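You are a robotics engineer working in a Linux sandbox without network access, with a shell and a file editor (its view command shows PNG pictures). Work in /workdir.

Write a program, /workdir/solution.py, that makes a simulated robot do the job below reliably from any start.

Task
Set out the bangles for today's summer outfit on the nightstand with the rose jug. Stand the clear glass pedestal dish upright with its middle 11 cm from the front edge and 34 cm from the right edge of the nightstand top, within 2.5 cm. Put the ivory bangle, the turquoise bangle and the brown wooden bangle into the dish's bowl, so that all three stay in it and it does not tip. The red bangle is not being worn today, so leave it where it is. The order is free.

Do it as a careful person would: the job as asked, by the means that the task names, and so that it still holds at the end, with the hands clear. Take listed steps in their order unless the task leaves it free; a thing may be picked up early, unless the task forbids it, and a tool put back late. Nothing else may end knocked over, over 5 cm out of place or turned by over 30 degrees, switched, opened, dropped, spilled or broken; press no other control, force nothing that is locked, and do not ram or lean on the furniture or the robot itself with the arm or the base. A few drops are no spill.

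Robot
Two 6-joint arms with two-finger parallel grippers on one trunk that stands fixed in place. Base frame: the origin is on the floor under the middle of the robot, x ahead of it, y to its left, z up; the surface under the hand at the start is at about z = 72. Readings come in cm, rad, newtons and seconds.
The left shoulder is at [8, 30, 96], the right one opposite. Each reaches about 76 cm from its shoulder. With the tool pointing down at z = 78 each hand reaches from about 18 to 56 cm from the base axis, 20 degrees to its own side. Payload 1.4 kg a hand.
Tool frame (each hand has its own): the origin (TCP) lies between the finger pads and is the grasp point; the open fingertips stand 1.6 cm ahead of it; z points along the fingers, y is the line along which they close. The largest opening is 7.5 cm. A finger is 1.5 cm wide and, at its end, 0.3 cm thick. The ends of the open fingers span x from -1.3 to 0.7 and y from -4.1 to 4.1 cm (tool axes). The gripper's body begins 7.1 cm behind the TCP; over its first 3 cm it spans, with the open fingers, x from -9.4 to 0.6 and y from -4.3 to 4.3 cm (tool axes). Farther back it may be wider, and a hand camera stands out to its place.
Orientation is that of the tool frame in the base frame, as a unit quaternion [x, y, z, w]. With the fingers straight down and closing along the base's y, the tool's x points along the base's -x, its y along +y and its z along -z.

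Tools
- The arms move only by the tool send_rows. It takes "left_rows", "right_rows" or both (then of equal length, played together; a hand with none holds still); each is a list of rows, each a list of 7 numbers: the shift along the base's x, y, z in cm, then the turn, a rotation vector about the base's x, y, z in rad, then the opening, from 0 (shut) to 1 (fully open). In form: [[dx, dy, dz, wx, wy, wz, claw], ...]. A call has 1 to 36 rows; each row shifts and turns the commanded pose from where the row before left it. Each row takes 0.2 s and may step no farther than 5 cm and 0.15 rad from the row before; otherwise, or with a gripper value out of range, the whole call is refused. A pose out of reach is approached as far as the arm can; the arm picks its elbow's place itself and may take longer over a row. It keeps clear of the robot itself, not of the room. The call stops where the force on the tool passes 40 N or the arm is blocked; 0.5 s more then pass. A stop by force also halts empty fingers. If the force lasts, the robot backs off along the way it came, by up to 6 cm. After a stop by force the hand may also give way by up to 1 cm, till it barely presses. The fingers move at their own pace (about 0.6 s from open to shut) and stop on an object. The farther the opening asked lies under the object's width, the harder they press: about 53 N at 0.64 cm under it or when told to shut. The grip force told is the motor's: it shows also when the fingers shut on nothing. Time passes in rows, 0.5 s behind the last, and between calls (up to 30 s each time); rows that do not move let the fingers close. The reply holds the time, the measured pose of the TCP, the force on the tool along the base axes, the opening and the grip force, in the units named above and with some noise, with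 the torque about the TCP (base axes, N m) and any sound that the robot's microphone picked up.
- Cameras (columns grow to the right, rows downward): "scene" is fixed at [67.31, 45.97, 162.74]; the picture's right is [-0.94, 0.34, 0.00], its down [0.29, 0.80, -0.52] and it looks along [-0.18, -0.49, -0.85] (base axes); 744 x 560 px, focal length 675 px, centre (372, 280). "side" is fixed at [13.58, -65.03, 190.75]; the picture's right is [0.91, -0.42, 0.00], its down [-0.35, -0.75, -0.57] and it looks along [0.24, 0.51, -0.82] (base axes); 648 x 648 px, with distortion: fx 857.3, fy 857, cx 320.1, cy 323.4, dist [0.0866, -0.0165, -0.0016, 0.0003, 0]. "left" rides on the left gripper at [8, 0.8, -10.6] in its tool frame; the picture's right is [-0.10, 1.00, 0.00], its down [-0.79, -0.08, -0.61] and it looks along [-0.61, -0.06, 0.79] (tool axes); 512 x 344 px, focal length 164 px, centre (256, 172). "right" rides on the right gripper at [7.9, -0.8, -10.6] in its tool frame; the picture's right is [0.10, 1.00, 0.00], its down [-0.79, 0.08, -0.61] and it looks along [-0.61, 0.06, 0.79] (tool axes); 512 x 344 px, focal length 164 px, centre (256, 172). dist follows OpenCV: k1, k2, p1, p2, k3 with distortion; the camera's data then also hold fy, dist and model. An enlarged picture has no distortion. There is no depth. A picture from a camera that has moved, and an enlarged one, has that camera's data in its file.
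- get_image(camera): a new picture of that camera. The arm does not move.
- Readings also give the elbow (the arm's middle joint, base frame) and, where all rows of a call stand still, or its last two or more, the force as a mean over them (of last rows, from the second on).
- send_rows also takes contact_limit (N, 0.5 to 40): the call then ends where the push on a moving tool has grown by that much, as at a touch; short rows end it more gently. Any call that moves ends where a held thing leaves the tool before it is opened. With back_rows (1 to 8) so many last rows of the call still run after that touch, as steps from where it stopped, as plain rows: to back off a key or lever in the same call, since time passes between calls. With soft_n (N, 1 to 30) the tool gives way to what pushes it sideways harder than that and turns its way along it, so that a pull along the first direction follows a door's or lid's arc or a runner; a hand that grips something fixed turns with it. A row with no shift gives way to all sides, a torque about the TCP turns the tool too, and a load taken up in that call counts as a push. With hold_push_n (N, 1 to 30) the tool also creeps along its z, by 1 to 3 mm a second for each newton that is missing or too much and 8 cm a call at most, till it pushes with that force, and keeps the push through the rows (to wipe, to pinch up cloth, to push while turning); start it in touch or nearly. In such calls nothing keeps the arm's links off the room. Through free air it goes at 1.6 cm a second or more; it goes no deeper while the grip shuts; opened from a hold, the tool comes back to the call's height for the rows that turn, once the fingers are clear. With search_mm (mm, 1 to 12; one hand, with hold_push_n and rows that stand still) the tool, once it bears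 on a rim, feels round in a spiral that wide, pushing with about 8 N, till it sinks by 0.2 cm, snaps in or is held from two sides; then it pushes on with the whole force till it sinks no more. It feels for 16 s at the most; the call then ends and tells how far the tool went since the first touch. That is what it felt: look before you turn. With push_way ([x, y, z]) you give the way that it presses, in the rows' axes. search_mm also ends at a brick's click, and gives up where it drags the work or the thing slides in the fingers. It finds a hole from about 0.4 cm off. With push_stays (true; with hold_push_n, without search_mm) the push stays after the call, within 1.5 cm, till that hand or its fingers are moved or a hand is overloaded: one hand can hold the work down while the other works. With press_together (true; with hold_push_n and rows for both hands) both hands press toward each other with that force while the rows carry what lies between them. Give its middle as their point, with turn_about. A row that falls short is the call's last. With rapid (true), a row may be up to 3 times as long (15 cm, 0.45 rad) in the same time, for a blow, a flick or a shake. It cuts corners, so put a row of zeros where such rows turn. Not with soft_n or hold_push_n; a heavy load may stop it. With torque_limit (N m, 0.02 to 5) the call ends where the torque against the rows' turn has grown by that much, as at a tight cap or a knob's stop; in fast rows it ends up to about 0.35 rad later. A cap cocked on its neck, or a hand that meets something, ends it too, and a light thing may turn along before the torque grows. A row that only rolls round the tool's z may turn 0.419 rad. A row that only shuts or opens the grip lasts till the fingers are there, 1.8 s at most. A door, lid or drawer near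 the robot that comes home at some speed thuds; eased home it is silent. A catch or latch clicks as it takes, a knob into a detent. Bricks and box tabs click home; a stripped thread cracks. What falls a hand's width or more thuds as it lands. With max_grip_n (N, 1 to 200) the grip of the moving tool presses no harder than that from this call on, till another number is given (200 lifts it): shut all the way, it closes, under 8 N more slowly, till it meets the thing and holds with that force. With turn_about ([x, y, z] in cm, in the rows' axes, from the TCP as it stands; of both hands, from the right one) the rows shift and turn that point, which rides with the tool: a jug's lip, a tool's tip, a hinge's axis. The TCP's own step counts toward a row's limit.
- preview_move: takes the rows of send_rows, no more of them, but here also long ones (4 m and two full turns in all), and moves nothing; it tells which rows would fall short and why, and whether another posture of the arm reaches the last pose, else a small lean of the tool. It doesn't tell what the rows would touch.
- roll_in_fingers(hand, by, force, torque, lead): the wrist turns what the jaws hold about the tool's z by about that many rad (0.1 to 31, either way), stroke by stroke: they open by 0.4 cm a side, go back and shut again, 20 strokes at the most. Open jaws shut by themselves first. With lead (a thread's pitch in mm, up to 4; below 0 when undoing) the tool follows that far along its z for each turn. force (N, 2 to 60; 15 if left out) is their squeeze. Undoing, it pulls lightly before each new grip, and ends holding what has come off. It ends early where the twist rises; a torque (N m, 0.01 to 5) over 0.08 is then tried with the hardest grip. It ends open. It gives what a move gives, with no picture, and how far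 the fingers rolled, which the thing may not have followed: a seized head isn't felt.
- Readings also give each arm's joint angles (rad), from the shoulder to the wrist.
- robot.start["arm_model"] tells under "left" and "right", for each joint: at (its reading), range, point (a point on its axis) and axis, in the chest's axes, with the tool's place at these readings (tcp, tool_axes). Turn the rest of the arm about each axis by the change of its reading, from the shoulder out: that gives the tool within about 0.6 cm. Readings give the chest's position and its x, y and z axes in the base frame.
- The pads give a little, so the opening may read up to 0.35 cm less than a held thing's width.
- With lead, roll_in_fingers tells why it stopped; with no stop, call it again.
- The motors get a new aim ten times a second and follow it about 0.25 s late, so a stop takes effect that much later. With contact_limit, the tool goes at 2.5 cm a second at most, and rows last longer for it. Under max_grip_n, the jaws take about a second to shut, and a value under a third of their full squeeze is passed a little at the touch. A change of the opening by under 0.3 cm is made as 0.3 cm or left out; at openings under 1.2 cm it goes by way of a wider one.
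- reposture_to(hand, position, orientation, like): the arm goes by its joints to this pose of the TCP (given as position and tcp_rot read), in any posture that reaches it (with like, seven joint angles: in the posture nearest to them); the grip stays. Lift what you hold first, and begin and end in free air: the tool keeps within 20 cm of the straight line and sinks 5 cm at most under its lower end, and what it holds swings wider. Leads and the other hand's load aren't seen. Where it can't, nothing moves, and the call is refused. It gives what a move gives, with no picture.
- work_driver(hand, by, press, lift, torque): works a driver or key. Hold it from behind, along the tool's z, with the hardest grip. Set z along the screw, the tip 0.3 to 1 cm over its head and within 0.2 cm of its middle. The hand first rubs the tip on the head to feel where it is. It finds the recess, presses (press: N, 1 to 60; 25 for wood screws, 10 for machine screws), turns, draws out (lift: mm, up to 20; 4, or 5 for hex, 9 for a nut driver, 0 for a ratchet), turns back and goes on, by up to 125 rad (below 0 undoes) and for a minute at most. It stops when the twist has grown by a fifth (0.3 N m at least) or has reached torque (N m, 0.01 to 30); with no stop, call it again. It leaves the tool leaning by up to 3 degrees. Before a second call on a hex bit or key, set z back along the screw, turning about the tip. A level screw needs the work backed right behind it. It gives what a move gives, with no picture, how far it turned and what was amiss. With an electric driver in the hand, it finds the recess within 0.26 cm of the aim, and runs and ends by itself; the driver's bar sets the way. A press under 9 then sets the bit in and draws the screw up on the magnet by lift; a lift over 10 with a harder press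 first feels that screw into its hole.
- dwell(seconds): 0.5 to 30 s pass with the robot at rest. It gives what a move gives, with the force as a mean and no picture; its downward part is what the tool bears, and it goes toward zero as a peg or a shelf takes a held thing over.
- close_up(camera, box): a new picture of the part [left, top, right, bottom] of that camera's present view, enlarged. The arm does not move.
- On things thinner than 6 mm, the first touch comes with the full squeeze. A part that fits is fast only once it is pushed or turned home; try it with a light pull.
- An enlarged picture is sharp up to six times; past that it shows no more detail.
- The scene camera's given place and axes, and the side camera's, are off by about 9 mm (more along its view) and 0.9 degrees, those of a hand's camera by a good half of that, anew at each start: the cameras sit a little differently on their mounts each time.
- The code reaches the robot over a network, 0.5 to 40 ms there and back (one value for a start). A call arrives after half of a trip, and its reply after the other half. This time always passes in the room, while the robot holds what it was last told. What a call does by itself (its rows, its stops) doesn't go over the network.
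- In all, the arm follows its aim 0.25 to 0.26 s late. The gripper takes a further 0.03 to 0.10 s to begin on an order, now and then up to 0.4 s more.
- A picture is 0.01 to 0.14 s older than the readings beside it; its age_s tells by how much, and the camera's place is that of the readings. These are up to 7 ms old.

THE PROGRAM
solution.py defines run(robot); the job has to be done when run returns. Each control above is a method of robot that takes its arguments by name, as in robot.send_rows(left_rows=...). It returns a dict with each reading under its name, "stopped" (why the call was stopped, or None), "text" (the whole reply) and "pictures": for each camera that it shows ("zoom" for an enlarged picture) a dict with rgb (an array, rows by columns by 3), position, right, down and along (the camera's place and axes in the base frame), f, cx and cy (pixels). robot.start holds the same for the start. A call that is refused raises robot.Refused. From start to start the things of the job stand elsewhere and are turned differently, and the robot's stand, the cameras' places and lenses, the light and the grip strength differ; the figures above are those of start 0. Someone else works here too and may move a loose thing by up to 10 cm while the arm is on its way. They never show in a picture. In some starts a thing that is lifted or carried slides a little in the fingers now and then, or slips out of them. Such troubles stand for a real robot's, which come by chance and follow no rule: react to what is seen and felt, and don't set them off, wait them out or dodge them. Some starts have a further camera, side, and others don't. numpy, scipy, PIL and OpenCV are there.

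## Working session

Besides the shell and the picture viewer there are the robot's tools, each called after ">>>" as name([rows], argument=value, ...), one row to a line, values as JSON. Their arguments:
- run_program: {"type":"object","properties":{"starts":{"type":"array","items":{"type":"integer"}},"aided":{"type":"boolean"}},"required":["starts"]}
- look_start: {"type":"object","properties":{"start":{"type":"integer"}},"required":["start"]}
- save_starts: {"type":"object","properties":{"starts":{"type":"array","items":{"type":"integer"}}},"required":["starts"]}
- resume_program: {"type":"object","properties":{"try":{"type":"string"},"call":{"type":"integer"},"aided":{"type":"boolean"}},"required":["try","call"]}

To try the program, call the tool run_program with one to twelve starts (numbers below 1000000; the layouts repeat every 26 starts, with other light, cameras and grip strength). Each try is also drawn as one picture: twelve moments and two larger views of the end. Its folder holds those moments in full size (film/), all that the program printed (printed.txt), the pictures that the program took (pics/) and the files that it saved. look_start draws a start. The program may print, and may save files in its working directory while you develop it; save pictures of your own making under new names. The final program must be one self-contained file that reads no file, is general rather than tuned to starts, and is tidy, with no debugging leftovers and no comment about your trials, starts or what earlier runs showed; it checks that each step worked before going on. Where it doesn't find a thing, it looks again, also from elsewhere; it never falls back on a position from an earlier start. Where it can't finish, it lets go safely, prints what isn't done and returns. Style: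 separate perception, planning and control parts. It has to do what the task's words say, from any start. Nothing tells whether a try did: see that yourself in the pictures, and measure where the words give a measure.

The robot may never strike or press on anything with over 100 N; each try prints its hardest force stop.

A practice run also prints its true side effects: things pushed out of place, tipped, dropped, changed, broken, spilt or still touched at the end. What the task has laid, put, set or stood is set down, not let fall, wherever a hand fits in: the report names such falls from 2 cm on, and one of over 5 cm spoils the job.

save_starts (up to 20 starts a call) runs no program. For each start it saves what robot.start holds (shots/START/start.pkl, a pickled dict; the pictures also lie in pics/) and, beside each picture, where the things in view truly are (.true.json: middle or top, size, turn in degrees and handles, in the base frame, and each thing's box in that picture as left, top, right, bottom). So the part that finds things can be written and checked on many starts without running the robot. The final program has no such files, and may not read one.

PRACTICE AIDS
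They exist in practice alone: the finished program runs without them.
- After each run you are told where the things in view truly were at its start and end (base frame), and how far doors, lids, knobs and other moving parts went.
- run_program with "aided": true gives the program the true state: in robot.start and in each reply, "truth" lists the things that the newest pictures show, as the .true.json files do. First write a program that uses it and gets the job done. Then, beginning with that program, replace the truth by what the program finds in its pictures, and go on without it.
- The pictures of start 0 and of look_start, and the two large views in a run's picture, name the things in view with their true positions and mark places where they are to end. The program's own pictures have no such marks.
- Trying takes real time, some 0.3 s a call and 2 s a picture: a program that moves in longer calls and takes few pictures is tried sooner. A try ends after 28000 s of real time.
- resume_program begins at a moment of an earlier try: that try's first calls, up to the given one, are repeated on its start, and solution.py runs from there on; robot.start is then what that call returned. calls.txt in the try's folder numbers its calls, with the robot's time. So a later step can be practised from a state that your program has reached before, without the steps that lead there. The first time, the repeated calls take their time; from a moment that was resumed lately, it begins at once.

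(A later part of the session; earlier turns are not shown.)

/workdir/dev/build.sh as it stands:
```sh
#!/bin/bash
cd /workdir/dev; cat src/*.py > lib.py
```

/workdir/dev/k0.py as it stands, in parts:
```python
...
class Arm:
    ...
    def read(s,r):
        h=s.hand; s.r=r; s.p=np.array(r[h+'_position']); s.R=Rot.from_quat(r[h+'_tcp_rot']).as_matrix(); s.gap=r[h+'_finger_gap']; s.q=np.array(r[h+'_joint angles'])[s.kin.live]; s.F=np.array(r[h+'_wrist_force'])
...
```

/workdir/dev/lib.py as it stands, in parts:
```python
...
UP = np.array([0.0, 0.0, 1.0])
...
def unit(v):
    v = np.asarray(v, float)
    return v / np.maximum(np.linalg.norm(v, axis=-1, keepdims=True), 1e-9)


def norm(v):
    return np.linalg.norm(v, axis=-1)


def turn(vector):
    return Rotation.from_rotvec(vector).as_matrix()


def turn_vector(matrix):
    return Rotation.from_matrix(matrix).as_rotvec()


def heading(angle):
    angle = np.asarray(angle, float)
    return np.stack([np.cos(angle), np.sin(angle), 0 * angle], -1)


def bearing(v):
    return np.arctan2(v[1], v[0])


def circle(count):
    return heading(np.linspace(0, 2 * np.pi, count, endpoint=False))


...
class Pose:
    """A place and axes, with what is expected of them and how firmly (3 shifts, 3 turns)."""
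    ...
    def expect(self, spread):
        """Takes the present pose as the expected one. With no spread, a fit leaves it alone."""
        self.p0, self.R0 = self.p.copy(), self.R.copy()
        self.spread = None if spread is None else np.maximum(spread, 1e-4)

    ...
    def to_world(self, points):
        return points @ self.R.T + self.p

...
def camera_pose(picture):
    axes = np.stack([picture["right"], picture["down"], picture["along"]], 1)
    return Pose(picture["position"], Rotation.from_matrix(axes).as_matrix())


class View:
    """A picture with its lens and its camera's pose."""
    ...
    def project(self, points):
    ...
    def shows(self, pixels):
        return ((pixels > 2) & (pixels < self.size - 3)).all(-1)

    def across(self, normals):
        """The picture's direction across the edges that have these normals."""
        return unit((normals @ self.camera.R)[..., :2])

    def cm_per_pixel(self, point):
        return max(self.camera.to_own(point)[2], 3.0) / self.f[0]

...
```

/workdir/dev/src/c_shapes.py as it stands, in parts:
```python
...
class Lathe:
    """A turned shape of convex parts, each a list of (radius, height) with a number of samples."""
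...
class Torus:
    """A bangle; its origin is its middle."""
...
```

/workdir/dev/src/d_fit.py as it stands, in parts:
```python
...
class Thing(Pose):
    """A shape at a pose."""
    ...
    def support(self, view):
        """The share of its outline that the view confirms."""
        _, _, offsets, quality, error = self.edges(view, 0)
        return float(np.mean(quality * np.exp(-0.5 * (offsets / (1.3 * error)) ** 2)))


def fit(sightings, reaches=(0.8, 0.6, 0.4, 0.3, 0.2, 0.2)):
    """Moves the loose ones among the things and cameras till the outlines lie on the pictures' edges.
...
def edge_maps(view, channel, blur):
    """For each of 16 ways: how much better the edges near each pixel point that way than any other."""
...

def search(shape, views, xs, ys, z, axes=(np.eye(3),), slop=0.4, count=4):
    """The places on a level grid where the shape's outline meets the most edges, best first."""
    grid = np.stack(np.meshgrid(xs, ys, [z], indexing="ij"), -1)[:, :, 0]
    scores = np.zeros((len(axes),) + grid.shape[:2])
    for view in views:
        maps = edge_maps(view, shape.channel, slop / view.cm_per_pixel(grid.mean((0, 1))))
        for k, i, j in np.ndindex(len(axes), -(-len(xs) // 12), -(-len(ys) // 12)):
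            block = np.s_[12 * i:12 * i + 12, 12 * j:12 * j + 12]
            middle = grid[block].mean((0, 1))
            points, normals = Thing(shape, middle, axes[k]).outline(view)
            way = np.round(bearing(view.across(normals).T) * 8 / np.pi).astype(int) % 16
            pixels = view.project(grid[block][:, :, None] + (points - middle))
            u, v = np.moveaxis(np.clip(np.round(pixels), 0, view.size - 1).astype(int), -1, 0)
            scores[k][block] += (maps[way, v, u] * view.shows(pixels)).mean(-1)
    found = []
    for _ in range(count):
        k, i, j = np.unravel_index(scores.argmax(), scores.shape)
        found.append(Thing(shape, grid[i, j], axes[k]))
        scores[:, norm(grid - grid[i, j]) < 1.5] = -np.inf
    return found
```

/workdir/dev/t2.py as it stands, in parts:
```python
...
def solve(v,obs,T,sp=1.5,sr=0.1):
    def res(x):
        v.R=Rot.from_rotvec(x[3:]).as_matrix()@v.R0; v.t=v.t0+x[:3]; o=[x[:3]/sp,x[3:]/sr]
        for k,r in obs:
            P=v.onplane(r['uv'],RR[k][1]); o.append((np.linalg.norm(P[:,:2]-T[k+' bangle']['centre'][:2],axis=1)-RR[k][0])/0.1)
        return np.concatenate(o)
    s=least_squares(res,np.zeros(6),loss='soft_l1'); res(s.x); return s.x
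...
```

View /workdir/view/a.png

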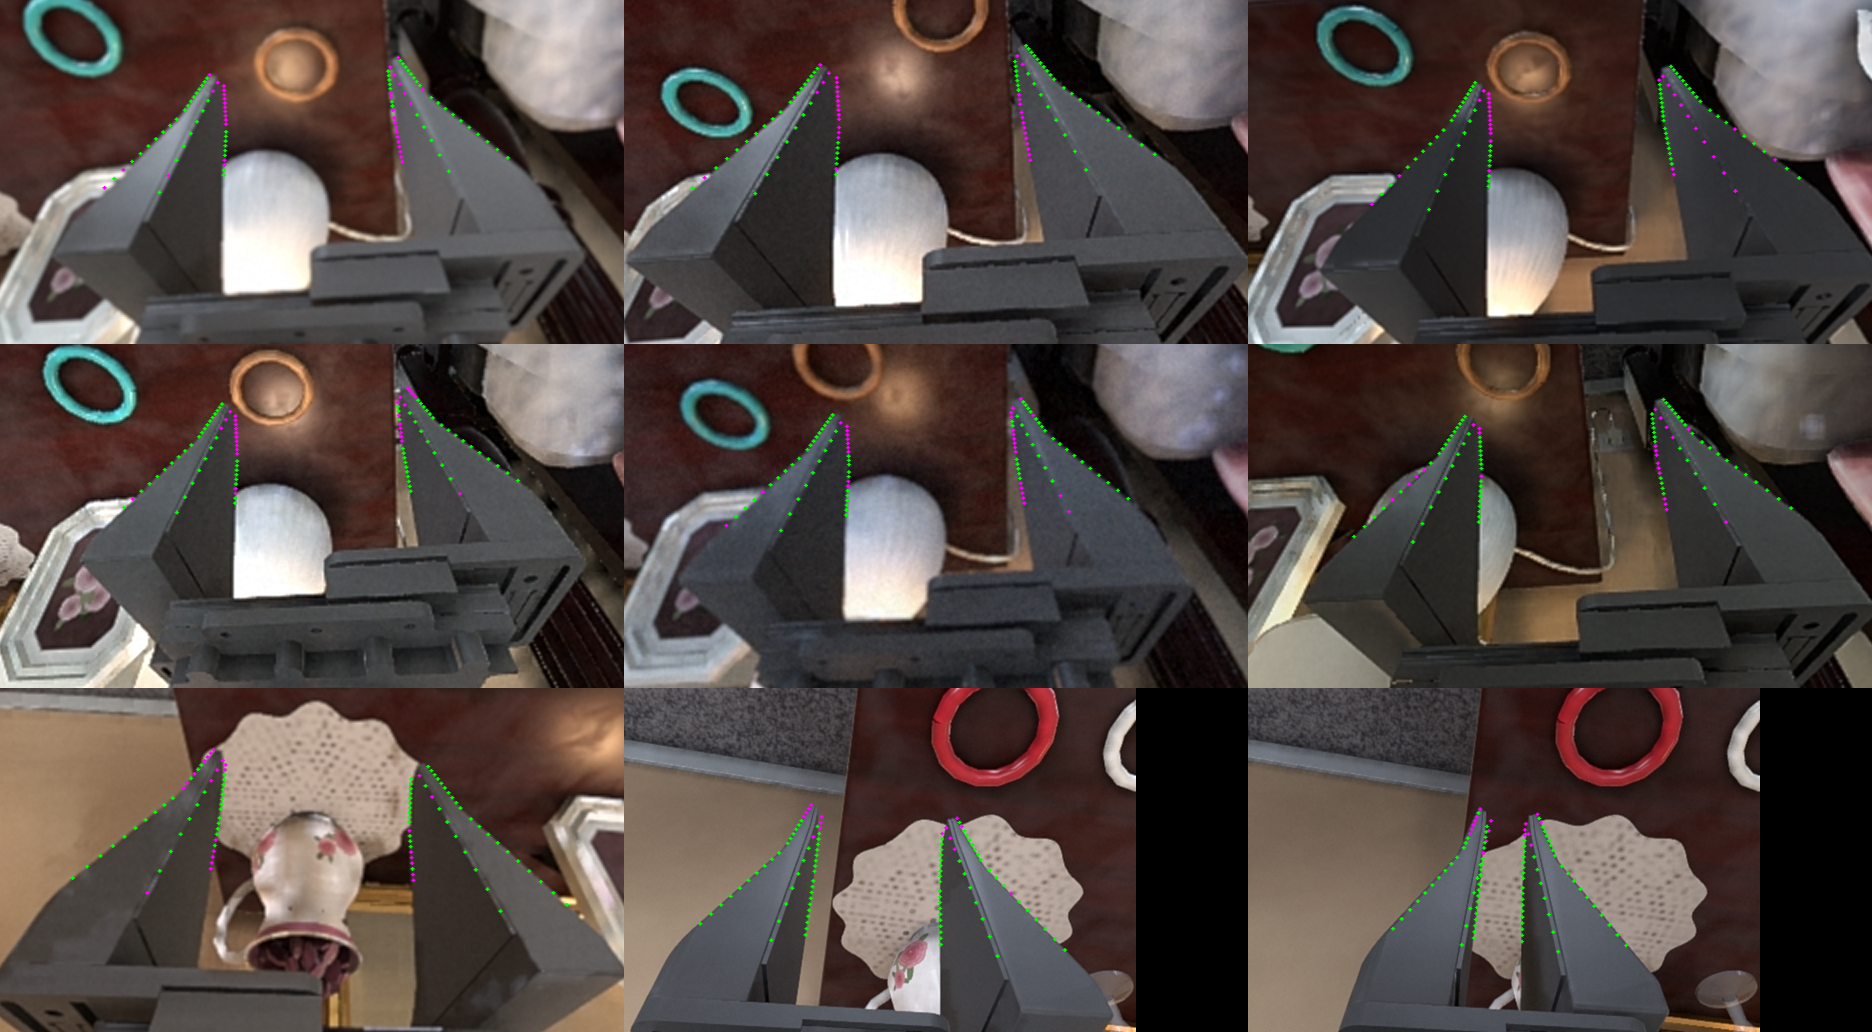

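```bash
cd /workdir/dev; cat >> src/c_shapes.py <<'E'
class Fingers:
    """The edges of the two fingers in the tool's frame, at one opening."""
    channel, bright, slack = "pale", False, 0.04
    LINES = ([[0.85, 0.17, 1.38], [0.84, 0.61, -1.39], [0.87, 2.0, -4.88]],
             [[0.66, -0.1, 0.0], [0.58, 0.4, -5.2]],
             [[-0.4, 0.0, 1.3], [-1.64, 0.01, 0.53], [-2.87, 0.07, -1.43]])

    def __init__(self, gap):
        share = np.linspace(0.08, 0.92, 10)[:, None]
        pieces = [(np.add(a, [0, gap / 2, 0]) * [1, side, 1], np.subtract(b, a) * [1, side, 1])
                  for line in self.LINES for a, b in zip(line, line[1:]) for side in (1, -1)]
        self.points = np.concatenate([start + share * run for start, run in pieces])
        self.tangents = np.concatenate([0 * share + run for _, run in pieces])

    def outline(self, eye):
        return self.points, unit(np.cross(self.tangents, self.points - eye))


BOWL = [(1.2, 7.83), (1.72, 8.1), (2.24, 8.46), (2.77, 8.92), (3.03, 9.19), (3.29, 9.48), (3.55, 9.8), (3.81, 10.14),
        (4.07, 10.51), (4.33, 10.91), (4.6, 11.34), (4.86, 11.79), (5.38, 12.79)]
FOOT = [(3.15, 0.0), (3.15, 0.44)]
DISH = Lathe([(BOWL, 56), (FOOT, 40)], 0.08)
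BANGLES = {"ivory": Torus(3.35, 0.55), "turquoise": Torus(3.35, 0.55), "wooden": Torus(3.35, 0.55),
           "red": Torus(3.56, 0.65)}


E
cat >> src/d_fit.py <<'E'
def find_mount(pictures, gaps, nominal):
    """Where a hand's camera truly sits in the tool's frame, from pictures of the fingers."""
    mount = Pose(nominal.p, nominal.R, [0.6] * 3 + [0.005] * 3)
    sightings = [(Thing(Fingers(gap), np.zeros(3)), View(picture, mount)) for picture, gap in zip(pictures, gaps)]
    steps = np.arange(-1.5, 1.51, 0.1)
    shifts = np.stack(np.meshgrid(steps, steps, 1.6 * steps), -1).reshape(-1, 3) @ mount.R.T
    scores = np.zeros(len(shifts))
    for fingers, view in sightings:
        maps = edge_maps(view, "pale", 0.08 / view.cm_per_pixel(np.zeros(3)))
        points, normals = fingers.outline(view)
        scores += meet_edges(np.maximum(maps, np.roll(maps, 8, 0)), view, points - shifts[:, None], normals)
    mount.p = mount.p + shifts[scores.argmax()]
    fit(sightings, (0.3, 0.2, 0.15, 0.15))
    return Pose(mount.p, mount.R), min(fingers.support(view) for fingers, view in sightings)


E
python3 - <<'E'
s=open('src/d_fit.py').read()
old=s[s.index("            way = np.round(bearing"):s.index("    found = []\n    for _ in range(count)")]
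s=s.replace(old,"            scores[k][block] += meet_edges(maps, view, grid[block][:, :, None] + (points - middle), normals)\n")
s=s.replace("def search(shape",'''def meet_edges(maps, view, outlines, normals):
    """The mean of the edge maps over each of many shifted copies of one outline."""
    way = np.round(bearing(view.across(normals).T) * 8 / np.pi).astype(int) % 16
    pixels = view.project(outlines)
    u, v = np.moveaxis(np.clip(np.round(pixels), 0, view.size - 1).astype(int), -1, 0)
    return (maps[way, v, u] * view.shows(pixels)).mean(-1)


def search(shape''')
open('src/d_fit.py','w').write(s)
E
cat > src/f_kin.py <<'E'
# ------------------------------------------------------------------------------------ planning

def tool_axes(azimuth, pitch, roll=0.0):
    """The tool's axes when it points down, leans out toward azimuth by pitch, and is rolled."""
    z = np.sin(pitch) * heading(azimuth) - np.cos(pitch) * UP
    y = heading(azimuth + np.pi / 2)
    return np.stack([np.cross(y, z), y, z], 1) @ turn([0, 0, roll])


def between(a, b, share):
    return Pose(a.p + share * (b.p - a.p), turn(share * turn_vector(b.R @ a.R.T)) @ a.R)


def shifted(pose, shift):
    return Pose(pose.p + shift, pose.R)


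class Kinematics:
    """An arm's joints, from the model that the robot tells."""

    def __init__(self, start, side):
        model = start["arm_model"][side]
        chest = Pose(start["chest position"], np.array(start["chest axes"]).T)
        self.live = [i for i, (low, high) in enumerate(model["range"]) if high > low]
        self.rest = np.array(model["at"])[self.live]
        self.range = np.array(model["range"])[self.live]
        self.points = chest.to_world(np.array(model["point"])[self.live])
        self.axes = unit(np.array(model["axis"])[self.live] @ chest.R.T)
        self.tool = chest @ Pose(model["tcp"], Rotation.from_matrix(np.array(model["tool_axes"]).T).as_matrix())
        self.base = self.points[0]

    def forward(self, angles):
        """The tool's pose, and each joint's point and axis."""
        link, points, axes = Pose(np.zeros(3)), [], []
        for point, axis, rotation in zip(self.points, self.axes, turn(self.axes * (angles - self.rest)[:, None])):
            points.append(link.to_world(point))
            axes.append(link.R @ axis)
            link = link @ Pose(point - rotation @ point, rotation)
        return link @ self.tool, np.array(points), np.array(axes)

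    def inverse(self, pose, near=None):
        """Joint angles for a pose, or None where it is out of reach."""
        angles = self.rest if near is None else near
        for _ in range(30):
            tool, points, axes = self.forward(angles)
            error = np.r_[pose.p - tool.p, 20 * turn_vector(pose.R @ tool.R.T)]
            if norm(error) < 0.01:
                return angles
            jacobian = np.vstack([np.cross(axes, tool.p - points).T, 20 * axes.T])
            step = np.linalg.solve(jacobian.T @ jacobian + np.eye(len(angles)), jacobian.T @ error)
            angles = np.clip(angles + step * min(1, 0.4 / np.abs(step).max()), *self.range.T)
        return None


E
cat > src/h_hand.py <<'E'
# ------------------------------------------------------------------------------------- control

FULL_GAP = 7.5


class Hand:
    """One arm: its readings, its command, and how its true pose differs from what is read."""

    def __init__(self, robot, side):
        self.robot, self.side = robot, side
        self.kinematics = Kinematics(robot.start, side)
        self.take_readings(robot.start)
        self.command = self.read
        self.opening = FULL_GAP
        self.mount = self.read.inverse() @ camera_pose(robot.start["pictures"][side])
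        self.error = Pose(np.zeros(3))

    def take_readings(self, reply):
        self.read = Pose(reply[self.side + "_position"], Rotation.from_quat(reply[self.side + "_tcp_rot"]).as_matrix())
        self.angles = np.array(reply[self.side + "_joint angles"])[self.kinematics.live]
        self.gap = reply[self.side + "_finger_gap"]
        self.reply = reply

    @property
    def tool(self):
        return Pose(self.read.p + self.error.p, self.error.R @ self.read.R)

    def as_read(self, pose):
        return Pose(pose.p - self.error.p, self.error.R.T @ pose.R)

    def camera(self, doubt=1.0):
        pose = self.tool @ self.mount
        pose.expect(doubt * np.array([0.8] * 3 + [0.05] * 3))
        return pose

    def adopt(self, camera):
        """Corrects the tool's pose by a fitted pose of the hand's camera."""
        tool = camera @ self.mount.inverse()
        self.error = Pose(tool.p - self.read.p, tool.R @ self.read.R.T)

    def send(self, commands, speed, **options):
        """Moves the command through these poses at speed cm a row; gives why it stopped, if it did."""
        rows, last = [], self.command
        for pose in commands:
            shift, spin = pose.p - last.p, turn_vector(pose.R @ last.R.T)
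            count = int(max(norm(shift) / speed, norm(spin) / min(0.07 * speed, 0.14))) + 1
            rows += [[float(x) for x in (*shift / count, *spin / count, self.opening / FULL_GAP)]] * count
            last = pose
        for first in range(0, len(rows), 36):
            self.take_readings(self.robot.send_rows(**{self.side + "_rows": rows[first:first + 36]}, **options))
            if self.reply["stopped"]:
                print("STOP", self.reply["stopped"])
                self.command = self.read
                return self.reply["stopped"]
        self.command = last
        qc = self.kinematics.inverse(last, self.angles); qr = self.kinematics.inverse(self.read, self.angles)
        if qc is not None and qr is not None: LOG.append((self.side, qc, qr, self.gap))
        return None

    def move(self, *poses, speed=2.5, within=None):
        self.send([self.as_read(pose) for pose in poses], speed)
        target = self.as_read(poses[-1])
        for i in range(8 if within else 0):
            if norm(target.p - self.read.p) < within:
                break
            self.send([Pose(self.command.p + target.p - self.read.p, target.R @ self.read.R.T @ self.command.R)], speed)

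    def grip(self, opening, **options):
        self.opening = opening
        return self.send([self.command], 1.0, **options)

    def picture(self):
        return self.robot.get_image(camera=self.side)["pictures"][self.side]


LOG = []


def zoom(robot, name, view, point, radius):
    """An enlarged view of the ball of this radius round a point; view is the camera's whole view."""
    pixels = view.project(point + radius * circle(12) @ view.camera.R.T)
    low = np.clip(pixels.min(0), 0, view.size - 40)
    high = np.clip(pixels.max(0), low + 40, view.size)
    box = [int(x) for x in (*low, *high)]
    return View(robot.close_up(camera=name, box=box)["pictures"]["zoom"], view.camera)


E
./build.sh; cat > exp.py <<'E'
from lib import *
import lib, pickle
np.set_printoptions(precision=2,suppress=True,linewidth=170)
D2R=np.pi/180
def truth(r): return {t['name']:t for t in r['truth']}
def calib(robot,h):
    pics=[];gaps=[]
    for g in (7.5,3.0):
        h.grip(g); pics.append(robot.close_up(camera=h.side,box=[156,100,356,234])['pictures']['zoom']); gaps.append(h.gap)
    m,s=find_mount(pics,gaps,h.mount); print('mount',h.side,m.p-h.mount.p,round(s,2)); h.mount=m
    pickle.dump((pics,gaps,h.side),open(f'fingers_{h.side}.pkl','wb'))
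def dish_grasp(D,base,phi,psi,depth=1.9,slope=58*D2R):
    a=bearing(D-base); out=heading(a+np.pi+phi)
    down=-np.cos(slope)*out-np.sin(slope)*UP; inn=-np.sin(slope)*out+np.cos(slope)*UP
    t=np.cross(down,inn); t*=np.sign(t@heading(a)+1e-6*t@heading(a+np.pi/2)*-1)
    z=np.cos(psi)*down+np.sin(psi)*t; y=inn
    tip=D+out*5.25+12.7*UP+depth*down
    R=np.stack([np.cross(y,z),y,z],1)
    return Pose(tip-R@[0.1,0,1.6],R)
def see_dish(robot,h,dish,full,rad=9):
    cam=h.camera(); full.camera=cam
    v=zoom(robot,h.side,full,dish.p+7*UP,rad)
    c=search(DISH,[v],dish.p[0]+np.arange(-4,4,.3),dish.p[1]+np.arange(-4,4,.3),72,slop=0.5,count=1)[0]
    cam.p=cam.p+dish.p-c.p
    fit([(dish,v)]); h.adopt(cam); print('  see dish',round(dish.support(v),2),'err',h.error.p,np.degrees(turn_vector(h.error.R)))
    return v
E
cat > /workdir/solution.py <<'E'
import sys; sys.path.insert(0,'/workdir/dev')
from exp import *
def run(robot):
    T=truth(robot.start); D=np.array(T['glass pedestal dish']['centre']); D[2]=72; top=np.array(T['right nightstand top']['top'])
    H=Hand(robot,'right'); calib(robot,H); full=View(robot.start['pictures']['right'],H.camera())
    dish=Thing(DISH,D)
    G=dish_grasp(D,H.kinematics.base,55*D2R,35*D2R)
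    print('pitch',np.degrees(np.arccos(-G.R[2,2])),H.kinematics.inverse(G),G.R)
    def show(tag):
        d=truth(H.reply).get('glass pedestal dish'); print(tag,d and (d['centre'],d['tilt'],d['foot_top_z']),'tool',H.tool.p,'lag',H.command.p-H.read.p,H.gap,H.reply['right_wrist_force'],H.reply['right_grip_force'])
    H.grip(3.5)
    for b in (12,5,0):
        H.move(shifted(G,-b*G.R[:,2]),within=0.12,speed=2.5 if b>6 else 1); see_dish(robot,H,dish,full); show(b)
    H.move(G,within=0.1); show('at')
    for c in ('scene','side'):
        p=robot.start['pictures'][c]; zoom(robot,c,View(p,camera_pose(p)),D+10*UP,14)
    H.grip(0,max_grip_n=30); H.grip(0); show('shut')
    H.move(shifted(G,1.8*UP),within=0.15,speed=0.5); show('lift')
    full.camera=H.camera(); zoom(robot,'right',full,D+8*UP,9)
    for c in ('scene','side'):
        p=robot.start['pictures'][c]; zoom(robot,c,View(p,camera_pose(p)),D+10*UP,14)
    goal=top+[2,-3,0]
    for P in (D+[-4,-3.5,1.8],D+[-10,-4.5,1.8],(D+[-10,-4.5,1.8]+goal+1.8*UP)/2+[-1,-1,0],goal+1.8*UP):
        H.move(shifted(G,P-D),speed=0.8,within=0.3); show(P)
    G2=shifted(G,goal-D); full.camera=H.camera(); zoom(robot,'right',full,goal+8*UP,9); H.picture()
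    for i in range(12):
        H.send([shifted(H.command,-0.35*UP)],0.3); show('down')
    H.grip(2.5); show('open'); H.grip(2.5); show('open')
    H.move(shifted(G2,-5*G.R[:,2]),speed=1); show('back')
    pickle.dump(lib.LOG,open('joint.pkl','wb'))
E
```

```text
(no output)
```

>>> run_program(starts=[7], aided=true)

```text
start 7: the program ran to its end; ended at 66 s after 70 calls; force stops 0; side effects: none; picture: runs/006_start7/film.png
truly, at the start (base frame, cm): glass pedestal dish middle [68.0, -11.5, 78.4], turned -90.0 degrees; right nightstand top top [45.0, -5.5, 72.0], turned -90.0 degrees; ivory bangle middle [40.5, -20.7, 72.5], turned 131.0 degrees; glass compote top [68.0, -11.5, 80.9], turned -90.0 degrees; turquoise bangle middle [40.8, 4.1, 72.5], turned -176.0 degrees; wooden bangle middle [43.1, 20.0, 72.5], turned 57.0 degrees; red bangle middle [42.0, -33.0, 72.6], turned -90.0 degrees; dried petal ball middle [64.5, -30.5, 84.8], turned -90.0 degrees; lace doily middle [60.5, -30.5, 72.0], its own corners [[55.0, -20.2, 72.1], [50.2, -36.0, 72.1], [70.8, -36.0, 72.1], [70.9, -25.0, 72.1]], 100% lying open; rose jug middle [65.1, -32.1, 79.0], turned -70.0 degrees; right bedside lamp middle [62.8, 15.9, 89.4], turned -90.0 degrees; white octagonal photo frame middle [61.6, -1.6, 81.5], turned -93.0 degrees; right lamp switch middle [69.2, 11.4, 77.1], turned to 12.0 degrees (shut -12.0, open 12.0); right felt-lined drawer middle [53.3, -5.5, 64.1], slid to 0.0 (shut 0.0, open 27.0); right pull-out tray middle [57.8, -5.5, 58.3], slid to 0.0 (shut 0.0, open 26.0)
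truly, at the end (base frame, cm): glass pedestal dish middle [48.3, -7.5, 78.4], turned -85.0 degrees; right nightstand top top [45.0, -5.5, 72.0], turned -90.0 degrees; ivory bangle middle [40.5, -20.7, 72.5], turned 131.0 degrees; glass compote top [48.3, -7.5, 80.9], turned -85.0 degrees; turquoise bangle middle [40.8, 4.1, 72.5], turned -176.0 degrees; wooden bangle middle [43.1, 20.0, 72.5], turned 57.0 degrees; white octagonal photo frame middle [61.6, -1.6, 81.5], turned -93.0 degrees; red bangle middle [42.0, -33.0, 72.6], turned -90.0 degrees; right felt-lined drawer middle [53.3, -5.5, 64.1], slid to 0.0 (shut 0.0, open 27.0); right bedside lamp middle [62.8, 15.9, 89.4], turned -90.0 degrees; dried petal ball middle [64.5, -30.5, 84.8], turned -90.0 degrees; lace doily middle [60.5, -30.5, 72.0], its own corners [[55.0, -20.2, 72.1], [50.2, -36.0, 72.1], [70.8, -36.0, 72.1], [70.9, -25.0, 72.1]], 100% lying open; rose jug middle [65.1, -32.1, 79.0], turned -70.0 degrees; right pull-out tray middle [57.8, -5.5, 58.3], slid to 0.0 (shut 0.0, open 26.0); right lamp switch middle [69.2, 11.4, 77.1], turned to 12.0 degrees (shut -12.0, open 12.0)
truly, parts that move: right lamp switch turns from -12 (shut) to 12 (open) degrees: 12 at the start, 12 to 12 on the way, 12 at the end; right felt-lined drawer slides from 0 (shut) to 270 (open) mm: 0 at the start, 0 to 0 on the way, 0 at the end; right pull-out tray slides from 0 (shut) to 260 (open) mm: 0 at the start, 0 to 0 on the way, 0 at the end; upper right bedside drawer slides from 0 (shut) to 300 (open) mm: 0 at the start, 0 to 0 on the way, 0 at the end
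 0.34] 0.47 [0.4, -0.1, 0.5] 29.9
lift ([67.5, -11.5, 80.2], 2, [73.6, 86.8]) tool [ 65.67 -15.97  86.03] lag [1.07 0.37 2.96] 0.47 [10.0, 1.0, -3.1] 30.0
[ 64.  -15.   73.8] ([63.4, -14.6, 80.4], 2, [73.7, 87.1]) tool [ 61.78 -19.55  86.08] lag [1.25 0.34 2.83] 0.47 [5.7, 1.0, -4.0] 30.2
[ 58.  -16.   73.8] ([57.4, -15.5, 80.6], 2, [73.9, 87.3]) tool [ 55.75 -20.49  86.17] lag [1.12 0.24 2.25] 0.47 [-0.4, 0.5, -4.5] 30.7
[ 51.5  -13.25  73.8 ] ([50.7, -12.9, 80.2], 2, [73.6, 86.9]) tool [ 49.01 -17.71  85.87] lag [1.28 0.62 2.35] 0.47 [0.5, 0.3, -3.4] 30.9
[47.  -8.5 73.8] ([46.3, -8.3, 80.1], 1, [73.5, 86.8]) tool [ 44.58 -13.02  85.93] lag [1.28 0.8  2.22] 0.47 [-1.2, -0.7, -5.0] 29.6
down ([46.5, -8.2, 80.4], 2, [73.7, 87.0]) tool [ 44.77 -12.9   86.11] lag [1.09 0.68 1.69] 0.47 [-0.2, -1.3, -2.3] 30.1
down ([46.8, -8.1, 80.6], 3, [73.8, 87.3]) tool [ 44.97 -12.83  86.29] lag [0.89 0.61 1.16] 0.47 [-1.7, -0.2, 0.4] 30.8
down ([47.1, -8.0, 80.6], 3, [73.8, 87.4]) tool [ 45.15 -12.78  86.2 ] lag [0.71 0.56 0.9 ] 0.47 [0.2, -0.8, 0.7] 30.6
down ([47.1, -8.0, 80.2], 3, [73.4, 87.0]) tool [ 45.12 -12.74  85.86] lag [0.74 0.52 0.89] 0.47 [-0.8, -0.7, 0.4] 29.6
down ([47.1, -8.0, 80.0], 3, [73.2, 86.8]) tool [ 45.22 -12.7   85.62] lag [0.64 0.48 0.78] 0.47 [0.5, -0.8, 0.8] 30.4
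down ([47.1, -8.0, 79.7], 3, [72.9, 86.5]) tool [ 45.17 -12.71  85.31] lag [0.69 0.49 0.74] 0.47 [-0.4, -0.4, 0.4] 30.7
down ([47.1, -8.0, 79.3], 3, [72.5, 86.1]) tool [ 45.16 -12.75  84.94] lag [0.7  0.53 0.76] 0.47 [-0.3, -0.7, 0.0] 30.5
down ([47.2, -8.0, 79.0], 3, [72.2, 85.8]) tool [ 45.24 -12.7   84.64] lag [0.62 0.48 0.71] 0.47 [1.5, 0.5, 1.1] 30.7
down ([47.2, -8.0, 78.7], 3, [71.9, 85.6]) tool [ 45.25 -12.67  84.34] lag [0.61 0.45 0.66] 0.47 [-0.3, -0.2, 1.2] 30.2
down ([47.3, -7.9, 78.6], 4, [71.8, 85.5]) tool [ 45.32 -12.63  84.22] lag [0.54 0.41 0.43] 0.47 [-0.3, 0.5, 1.9] 30.0
down ([47.5, -7.8, 78.6], 4, [71.7, 85.6]) tool [ 45.46 -12.56  84.18] lag [0.4  0.34 0.12] 0.47 [-2.4, -1.2, 4.1] 30.8
down ([47.8, -7.7, 78.7], 5, [71.7, 85.7]) tool [ 45.67 -12.45  84.14] lag [ 0.19  0.23 -0.19] 0.47 [-1.2, -0.2, 6.2] 30.4
open ([48.3, -7.5, 78.4], 0, [72.0, 84.9]) tool [ 45.69 -12.5   84.18] lag [ 0.17  0.28 -0.23] 2.47 [1.1, -0.2, 0.1] 0.1
open ([48.3, -7.5, 78.4], 0, [72.0, 84.9]) tool [ 45.69 -12.5   84.18] lag [ 0.17  0.28 -0.23] 2.47 [-0.4, 1.0, -0.5] 0.1
back ([48.3, -7.5, 78.4], 0, [72.0, 84.9]) tool [ 41.45 -14.1   87.6 ] lag [-0.22 -0.    0.12] 2.47 [2.8, 0.8, -4.1] 0.0
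```

```bash
cd /workdir; ls; ls dev dev/src runs; cat solution.py; cat dev/build.sh; for f in dev/src/a_head.py dev/src/b_view.py dev/src/c_shapes.py; do echo "#### $f"; cat $f; done
```

```text
dev
pics
runs
shots
solution.py
start0
view
dev:
__pycache__
build.sh
common.py
dviews.pkl
exp.py
k0.py
lib.py
mounts.pkl
rows.pkl
src
t1.py
t2.py
t3.py
t4.py
t5.py
t6.py
v0.py

dev/src:
a_head.py
b_view.py
c_shapes.py
d_fit.py
f_kin.py
h_hand.py

runs:
003_start5
004_start10
005_start0
005_start17
005_start4
006_start7
import sys; sys.path.insert(0,'/workdir/dev')
from exp import *
def run(robot):
    T=truth(robot.start); D=np.array(T['glass pedestal dish']['centre']); D[2]=72; top=np.array(T['right nightstand top']['top'])
    H=Hand(robot,'right'); calib(robot,H); full=View(robot.start['pictures']['right'],H.camera())
    dish=Thing(DISH,D)
    G=dish_grasp(D,H.kinematics.base,55*D2R,35*D2R)
    print('pitch',np.degrees(np.arccos(-G.R[2,2])),H.kinematics.inverse(G),G.R)
    def show(tag):
        d=truth(H.reply).get('glass pedestal dish'); print(tag,d and (d['centre'],d['tilt'],d['foot_top_z']),'tool',H.tool.p,'lag',H.command.p-H.read.p,H.gap,H.reply['right_wrist_force'],H.reply['right_grip_force'])
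    H.grip(3.5)
    for b in (12,5,0):
        H.move(shifted(G,-b*G.R[:,2]),within=0.12,speed=2.5 if b>6 else 1); see_dish(robot,H,dish,full); show(b)
    H.move(G,within=0.1); show('at')
    for c in ('scene','side'):
        p=robot.start['pictures'][c]; zoom(robot,c,View(p,camera_pose(p)),D+10*UP,14)
    H.grip(0,max_grip_n=30); H.grip(0); show('shut')
    H.move(shifted(G,1.8*UP),within=0.15,speed=0.5); show('lift')
    full.camera=H.camera(); zoom(robot,'right',full,D+8*UP,9)
    for c in ('scene','side'):
        p=robot.start['pictures'][c]; zoom(robot,c,View(p,camera_pose(p)),D+10*UP,14)
    goal=top+[2,-3,0]
    for P in (D+[-4,-3.5,1.8],D+[-10,-4.5,1.8],(D+[-10,-4.5,1.8]+goal+1.8*UP)/2+[-1,-1,0],goal+1.8*UP):
        H.move(shifted(G,P-D),speed=0.8,within=0.3); show(P)
    G2=shifted(G,goal-D); full.camera=H.camera(); zoom(robot,'right',full,goal+8*UP,9); H.picture()
    for i in range(12):
        H.send([shifted(H.command,-0.35*UP)],0.3); show('down')
    H.grip(2.5); show('open'); H.grip(2.5); show('open')
    H.move(shifted(G2,-5*G.R[:,2]),speed=1); show('back')
    pickle.dump(lib.LOG,open('joint.pkl','wb'))
#!/bin/bash
cd /workdir/dev; cat src/*.py > lib.py
#### dev/src/a_head.py
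"""Stands the glass pedestal dish on its place and lays three bangles into its bowl.

Perception fits the outlines of things of known shape to the pictures, which also corrects the
cameras' poses. Planning picks grasps and ways that keep clear of what was seen. Control moves
the soft arms by what the hand cameras measure. Lengths are in cm, angles in rad.
"""
import cv2
import numpy as np
from scipy import ndimage
from scipy.spatial.transform import Rotation

UP = np.array([0.0, 0.0, 1.0])
TOP_Z = 72.0
GOAL_FROM_FRONT, GOAL_FROM_RIGHT = 11.0, 34.0
WORN = ("ivory", "turquoise", "wooden")


class Trouble(Exception):
    """A step did not work."""


# ------------------------------------------------------------------------------------ geometry

def unit(v):
    v = np.asarray(v, float)
    return v / np.maximum(np.linalg.norm(v, axis=-1, keepdims=True), 1e-9)


def norm(v):
    return np.linalg.norm(v, axis=-1)


def turn(vector):
    return Rotation.from_rotvec(vector).as_matrix()


def turn_vector(matrix):
    return Rotation.from_matrix(matrix).as_rotvec()


def heading(angle):
    angle = np.asarray(angle, float)
    return np.stack([np.cos(angle), np.sin(angle), 0 * angle], -1)


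def bearing(v):
    return np.arctan2(v[1], v[0])


def circle(count):
    return heading(np.linspace(0, 2 * np.pi, count, endpoint=False))


def tilt(axes):
    return np.arccos(np.clip(axes[2, 2], -1, 1))


class Pose:
    """A place and axes, with what is expected of them and how firmly (3 shifts, 3 turns)."""

    def __init__(self, p, R=None, spread=None):
        self.p = np.array(p, float)
        self.R = np.eye(3) if R is None else np.array(R, float)
        self.expect(spread)

    def expect(self, spread):
        """Takes the present pose as the expected one. With no spread, a fit leaves it alone."""
        self.p0, self.R0 = self.p.copy(), self.R.copy()
        self.spread = None if spread is None else np.maximum(spread, 1e-4)

    def deviation(self):
        return np.r_[self.p - self.p0, turn_vector(self.R @ self.R0.T)]

    def nudge(self, step):
        self.p = self.p + step[:3]
        self.R = turn(step[3:]) @ self.R

    def to_world(self, points):
        return points @ self.R.T + self.p

    def to_own(self, points):
        return (points - self.p) @ self.R

    def __matmul__(self, other):
        return Pose(self.to_world(other.p), self.R @ other.R)

    def inverse(self):
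        return Pose(-self.p @ self.R, self.R.T)


#### dev/src/b_view.py
# ------------------------------------------------------------------------ perception: pictures

def camera_pose(picture):
    axes = np.stack([picture["right"], picture["down"], picture["along"]], 1)
    return Pose(picture["position"], Rotation.from_matrix(axes).as_matrix())


class View:
    """A picture with its lens and its camera's pose."""

    def __init__(self, picture, camera):
        self.camera = camera
        self.rgb = np.asarray(picture["rgb"], np.float32)
        self.f = np.array([picture["f"], picture.get("fy", picture["f"])], float)
        self.centre = np.array([picture["cx"], picture["cy"]], float) - 0.5
        self.dist = picture.get("dist")
        self.size = np.array(self.rgb.shape[1::-1])
        self._slopes = {}

    def project(self, points):
        d = self.camera.to_own(np.asarray(points, float))
        n = np.where(d[..., 2:] > 0.5, d[..., :2] / np.maximum(d[..., 2:], 0.5), 9.0)
        if self.dist is not None:
            k1, k2, p1, p2, k3 = self.dist
            x, y = np.clip(n[..., 0], -1, 1), np.clip(n[..., 1], -1, 1)
            r = x * x + y * y
            g = 1 + r * (k1 + r * (k2 + r * k3))
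            n = np.stack([x * g + 2 * p1 * x * y + p2 * (r + 2 * x * x),
                          y * g + p1 * (r + 2 * y * y) + 2 * p2 * x * y], -1)
        return n * self.f + self.centre

    def shows(self, pixels):
        return ((pixels > 2) & (pixels < self.size - 3)).all(-1)

    def across(self, normals):
        """The picture's direction across the edges that have these normals."""
        return unit((normals @ self.camera.R)[..., :2])

    def cm_per_pixel(self, point):
        return max(self.camera.to_own(point)[2], 3.0) / self.f[0]

    def sample(self, pixels, image=None):
        image = self.rgb if image is None else image
        grid = np.clip(pixels, -9, 9999).astype(np.float32).reshape(-1, pixels.shape[-2], 2)
        return cv2.remap(image, grid, None, cv2.INTER_LINEAR).reshape(pixels.shape[:-1] + image.shape[2:])

    def slopes(self, channel):
        """The gradient of one grey channel, in units of the picture's grain."""
        if channel not in self._slopes:
            red, green, blue = np.moveaxis(self.rgb, 2, 0)
            grey = 0.3 * green + 0.7 * blue if channel == "pale" else self.rgb.max(2)
            grey = cv2.GaussianBlur(np.sqrt(grey + 20), (0, 0), 1.2)
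            slopes = np.dstack(np.gradient(grey)[::-1])
            self._slopes[channel] = slopes / max(np.percentile(norm(slopes), 35), 0.006)
        return self._slopes[channel]


def edge_quality(along, strength):
    """From 0 to 1: how well a gradient stands out of the grain and points the expected way."""
    return (np.maximum(along, 0) ** 2 / (strength ** 2 + 3.0)) ** 3


def measure_edges(view, shape, points, normals, reach):
    """For each outline point: how far along its normal the picture's edge lies, and its quality."""
    offsets = np.linspace(-reach, reach, 33)
    pixels = view.project(points[:, None] + offsets[:, None] * normals[:, None])
    slopes = view.sample(pixels, view.slopes(shape.channel))
    along = -(slopes * view.across(normals)[:, None]).sum(-1)
    if not shape.bright:
        along = np.abs(along)
    before, here, after = along[:, :-2], along[:, 1:-1], along[:, 2:]
    quality = (edge_quality(along, norm(slopes)) * view.shows(pixels))[:, 1:-1] * ((here >= before) & (here > after))
    best = (quality * np.abs(here) ** 0.3 * np.exp(-2 * (offsets[1:-1] / reach) ** 2)).argmax(1)
    at = np.arange(len(points)), best
    fine = 0.5 * (before - after)[at] / np.minimum((before - 2 * here + after)[at], -1e-6)
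    return offsets[best + 1] + np.clip(fine, -0.5, 0.5) * (offsets[1] - offsets[0]), quality[at]


#### dev/src/c_shapes.py
# -------------------------------------------------------------------------- perception: shapes
# outline(eye) gives the points of a shape's edges as seen from eye, and normals that are square
# to the lines of sight and point to the darker side. All is in the shape's own frame.

def sight_normals(points, tangents, outward, eye):
    normals = unit(np.cross(tangents, points - eye))
    return normals * np.sign((normals * outward).sum(-1, keepdims=True))


class Lathe:
    """A turned shape of convex parts, each a list of (radius, height) with a number of samples."""
    channel, bright = "pale", True

    def __init__(self, parts, slack):
        self.parts = [(np.array(profile, float), count) for profile, count in parts]
        self.slack = slack

    def outline(self, eye):
        found = [self.part_outline(profile, count, eye) for profile, count in self.parts]
        return tuple(np.concatenate(column) for column in zip(*found))

    @staticmethod
    def part_outline(profile, count, eye):
        sight = unit(profile[:, 1].mean() * UP - eye)
        side = unit(np.cross(sight, UP + [1e-4, 0, 0]))
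        ways = circle(count)
        normals = unit(0.7 * ways[:, :1] * side + ways[:, 1:2] * np.cross(side, sight))
        for _ in range(3):
            radial = unit(normals * [1, 1, 0])
            radius, height = profile[(np.stack([norm(normals[:, :2]), normals[:, 2]], 1) @ profile.T).argmax(1)].T
            points = radial * radius[:, None] + height[:, None] * UP
            sight = unit(points - eye)
            normals = unit(normals - sight * (normals * sight).sum(1, keepdims=True))
        return points, normals


class Torus:
    """A bangle; its origin is its middle."""
    channel, bright, slack = "vivid", True, 0.06

    def __init__(self, radius, tube):
        self.radius, self.tube = radius, tube

    def outline(self, eye):
        radial = circle(40)
        core = self.radius * radial
        normals = unit(np.cross(np.cross(UP, radial), eye - core))
        normals = np.concatenate([normals, -normals])
        return np.concatenate([core, core]) + self.tube * normals, normals


class Fingers:
    """The edges of the two fingers in the tool's frame, at one opening."""
    channel, bright, slack = "pale", False, 0.04
    LINES = ([[0.85, 0.17, 1.38], [0.84, 0.61, -1.39], [0.87, 2.0, -4.88]],
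             [[0.66, -0.1, 0.0], [0.58, 0.4, -5.2]],
             [[-0.4, 0.0, 1.3], [-1.64, 0.01, 0.53], [-2.87, 0.07, -1.43]])

    def __init__(self, gap):
        share = np.linspace(0.08, 0.92, 10)[:, None]
        pieces = [(np.add(a, [0, gap / 2, 0]) * [1, side, 1], np.subtract(b, a) * [1, side, 1])
                  for line in self.LINES for a, b in zip(line, line[1:]) for side in (1, -1)]
        self.points = np.concatenate([start + share * run for start, run in pieces])
        self.tangents = np.concatenate([0 * share + run for _, run in pieces])

    def outline(self, eye):
        return self.points, unit(np.cross(self.tangents, self.points - eye))


BOWL = [(1.2, 7.83), (1.72, 8.1), (2.24, 8.46), (2.77, 8.92), (3.03, 9.19), (3.29, 9.48), (3.55, 9.8), (3.81, 10.14),
        (4.07, 10.51), (4.33, 10.91), (4.6, 11.34), (4.86, 11.79), (5.38, 12.79)]
FOOT = [(3.15, 0.0), (3.15, 0.44)]
DISH = Lathe([(BOWL, 56), (FOOT, 40)], 0.08)
BANGLES = {"ivory": Torus(3.35, 0.55), "turquoise": Torus(3.35, 0.55), "wooden": Torus(3.35, 0.55),
           "red": Torus(3.56, 0.65)}
```

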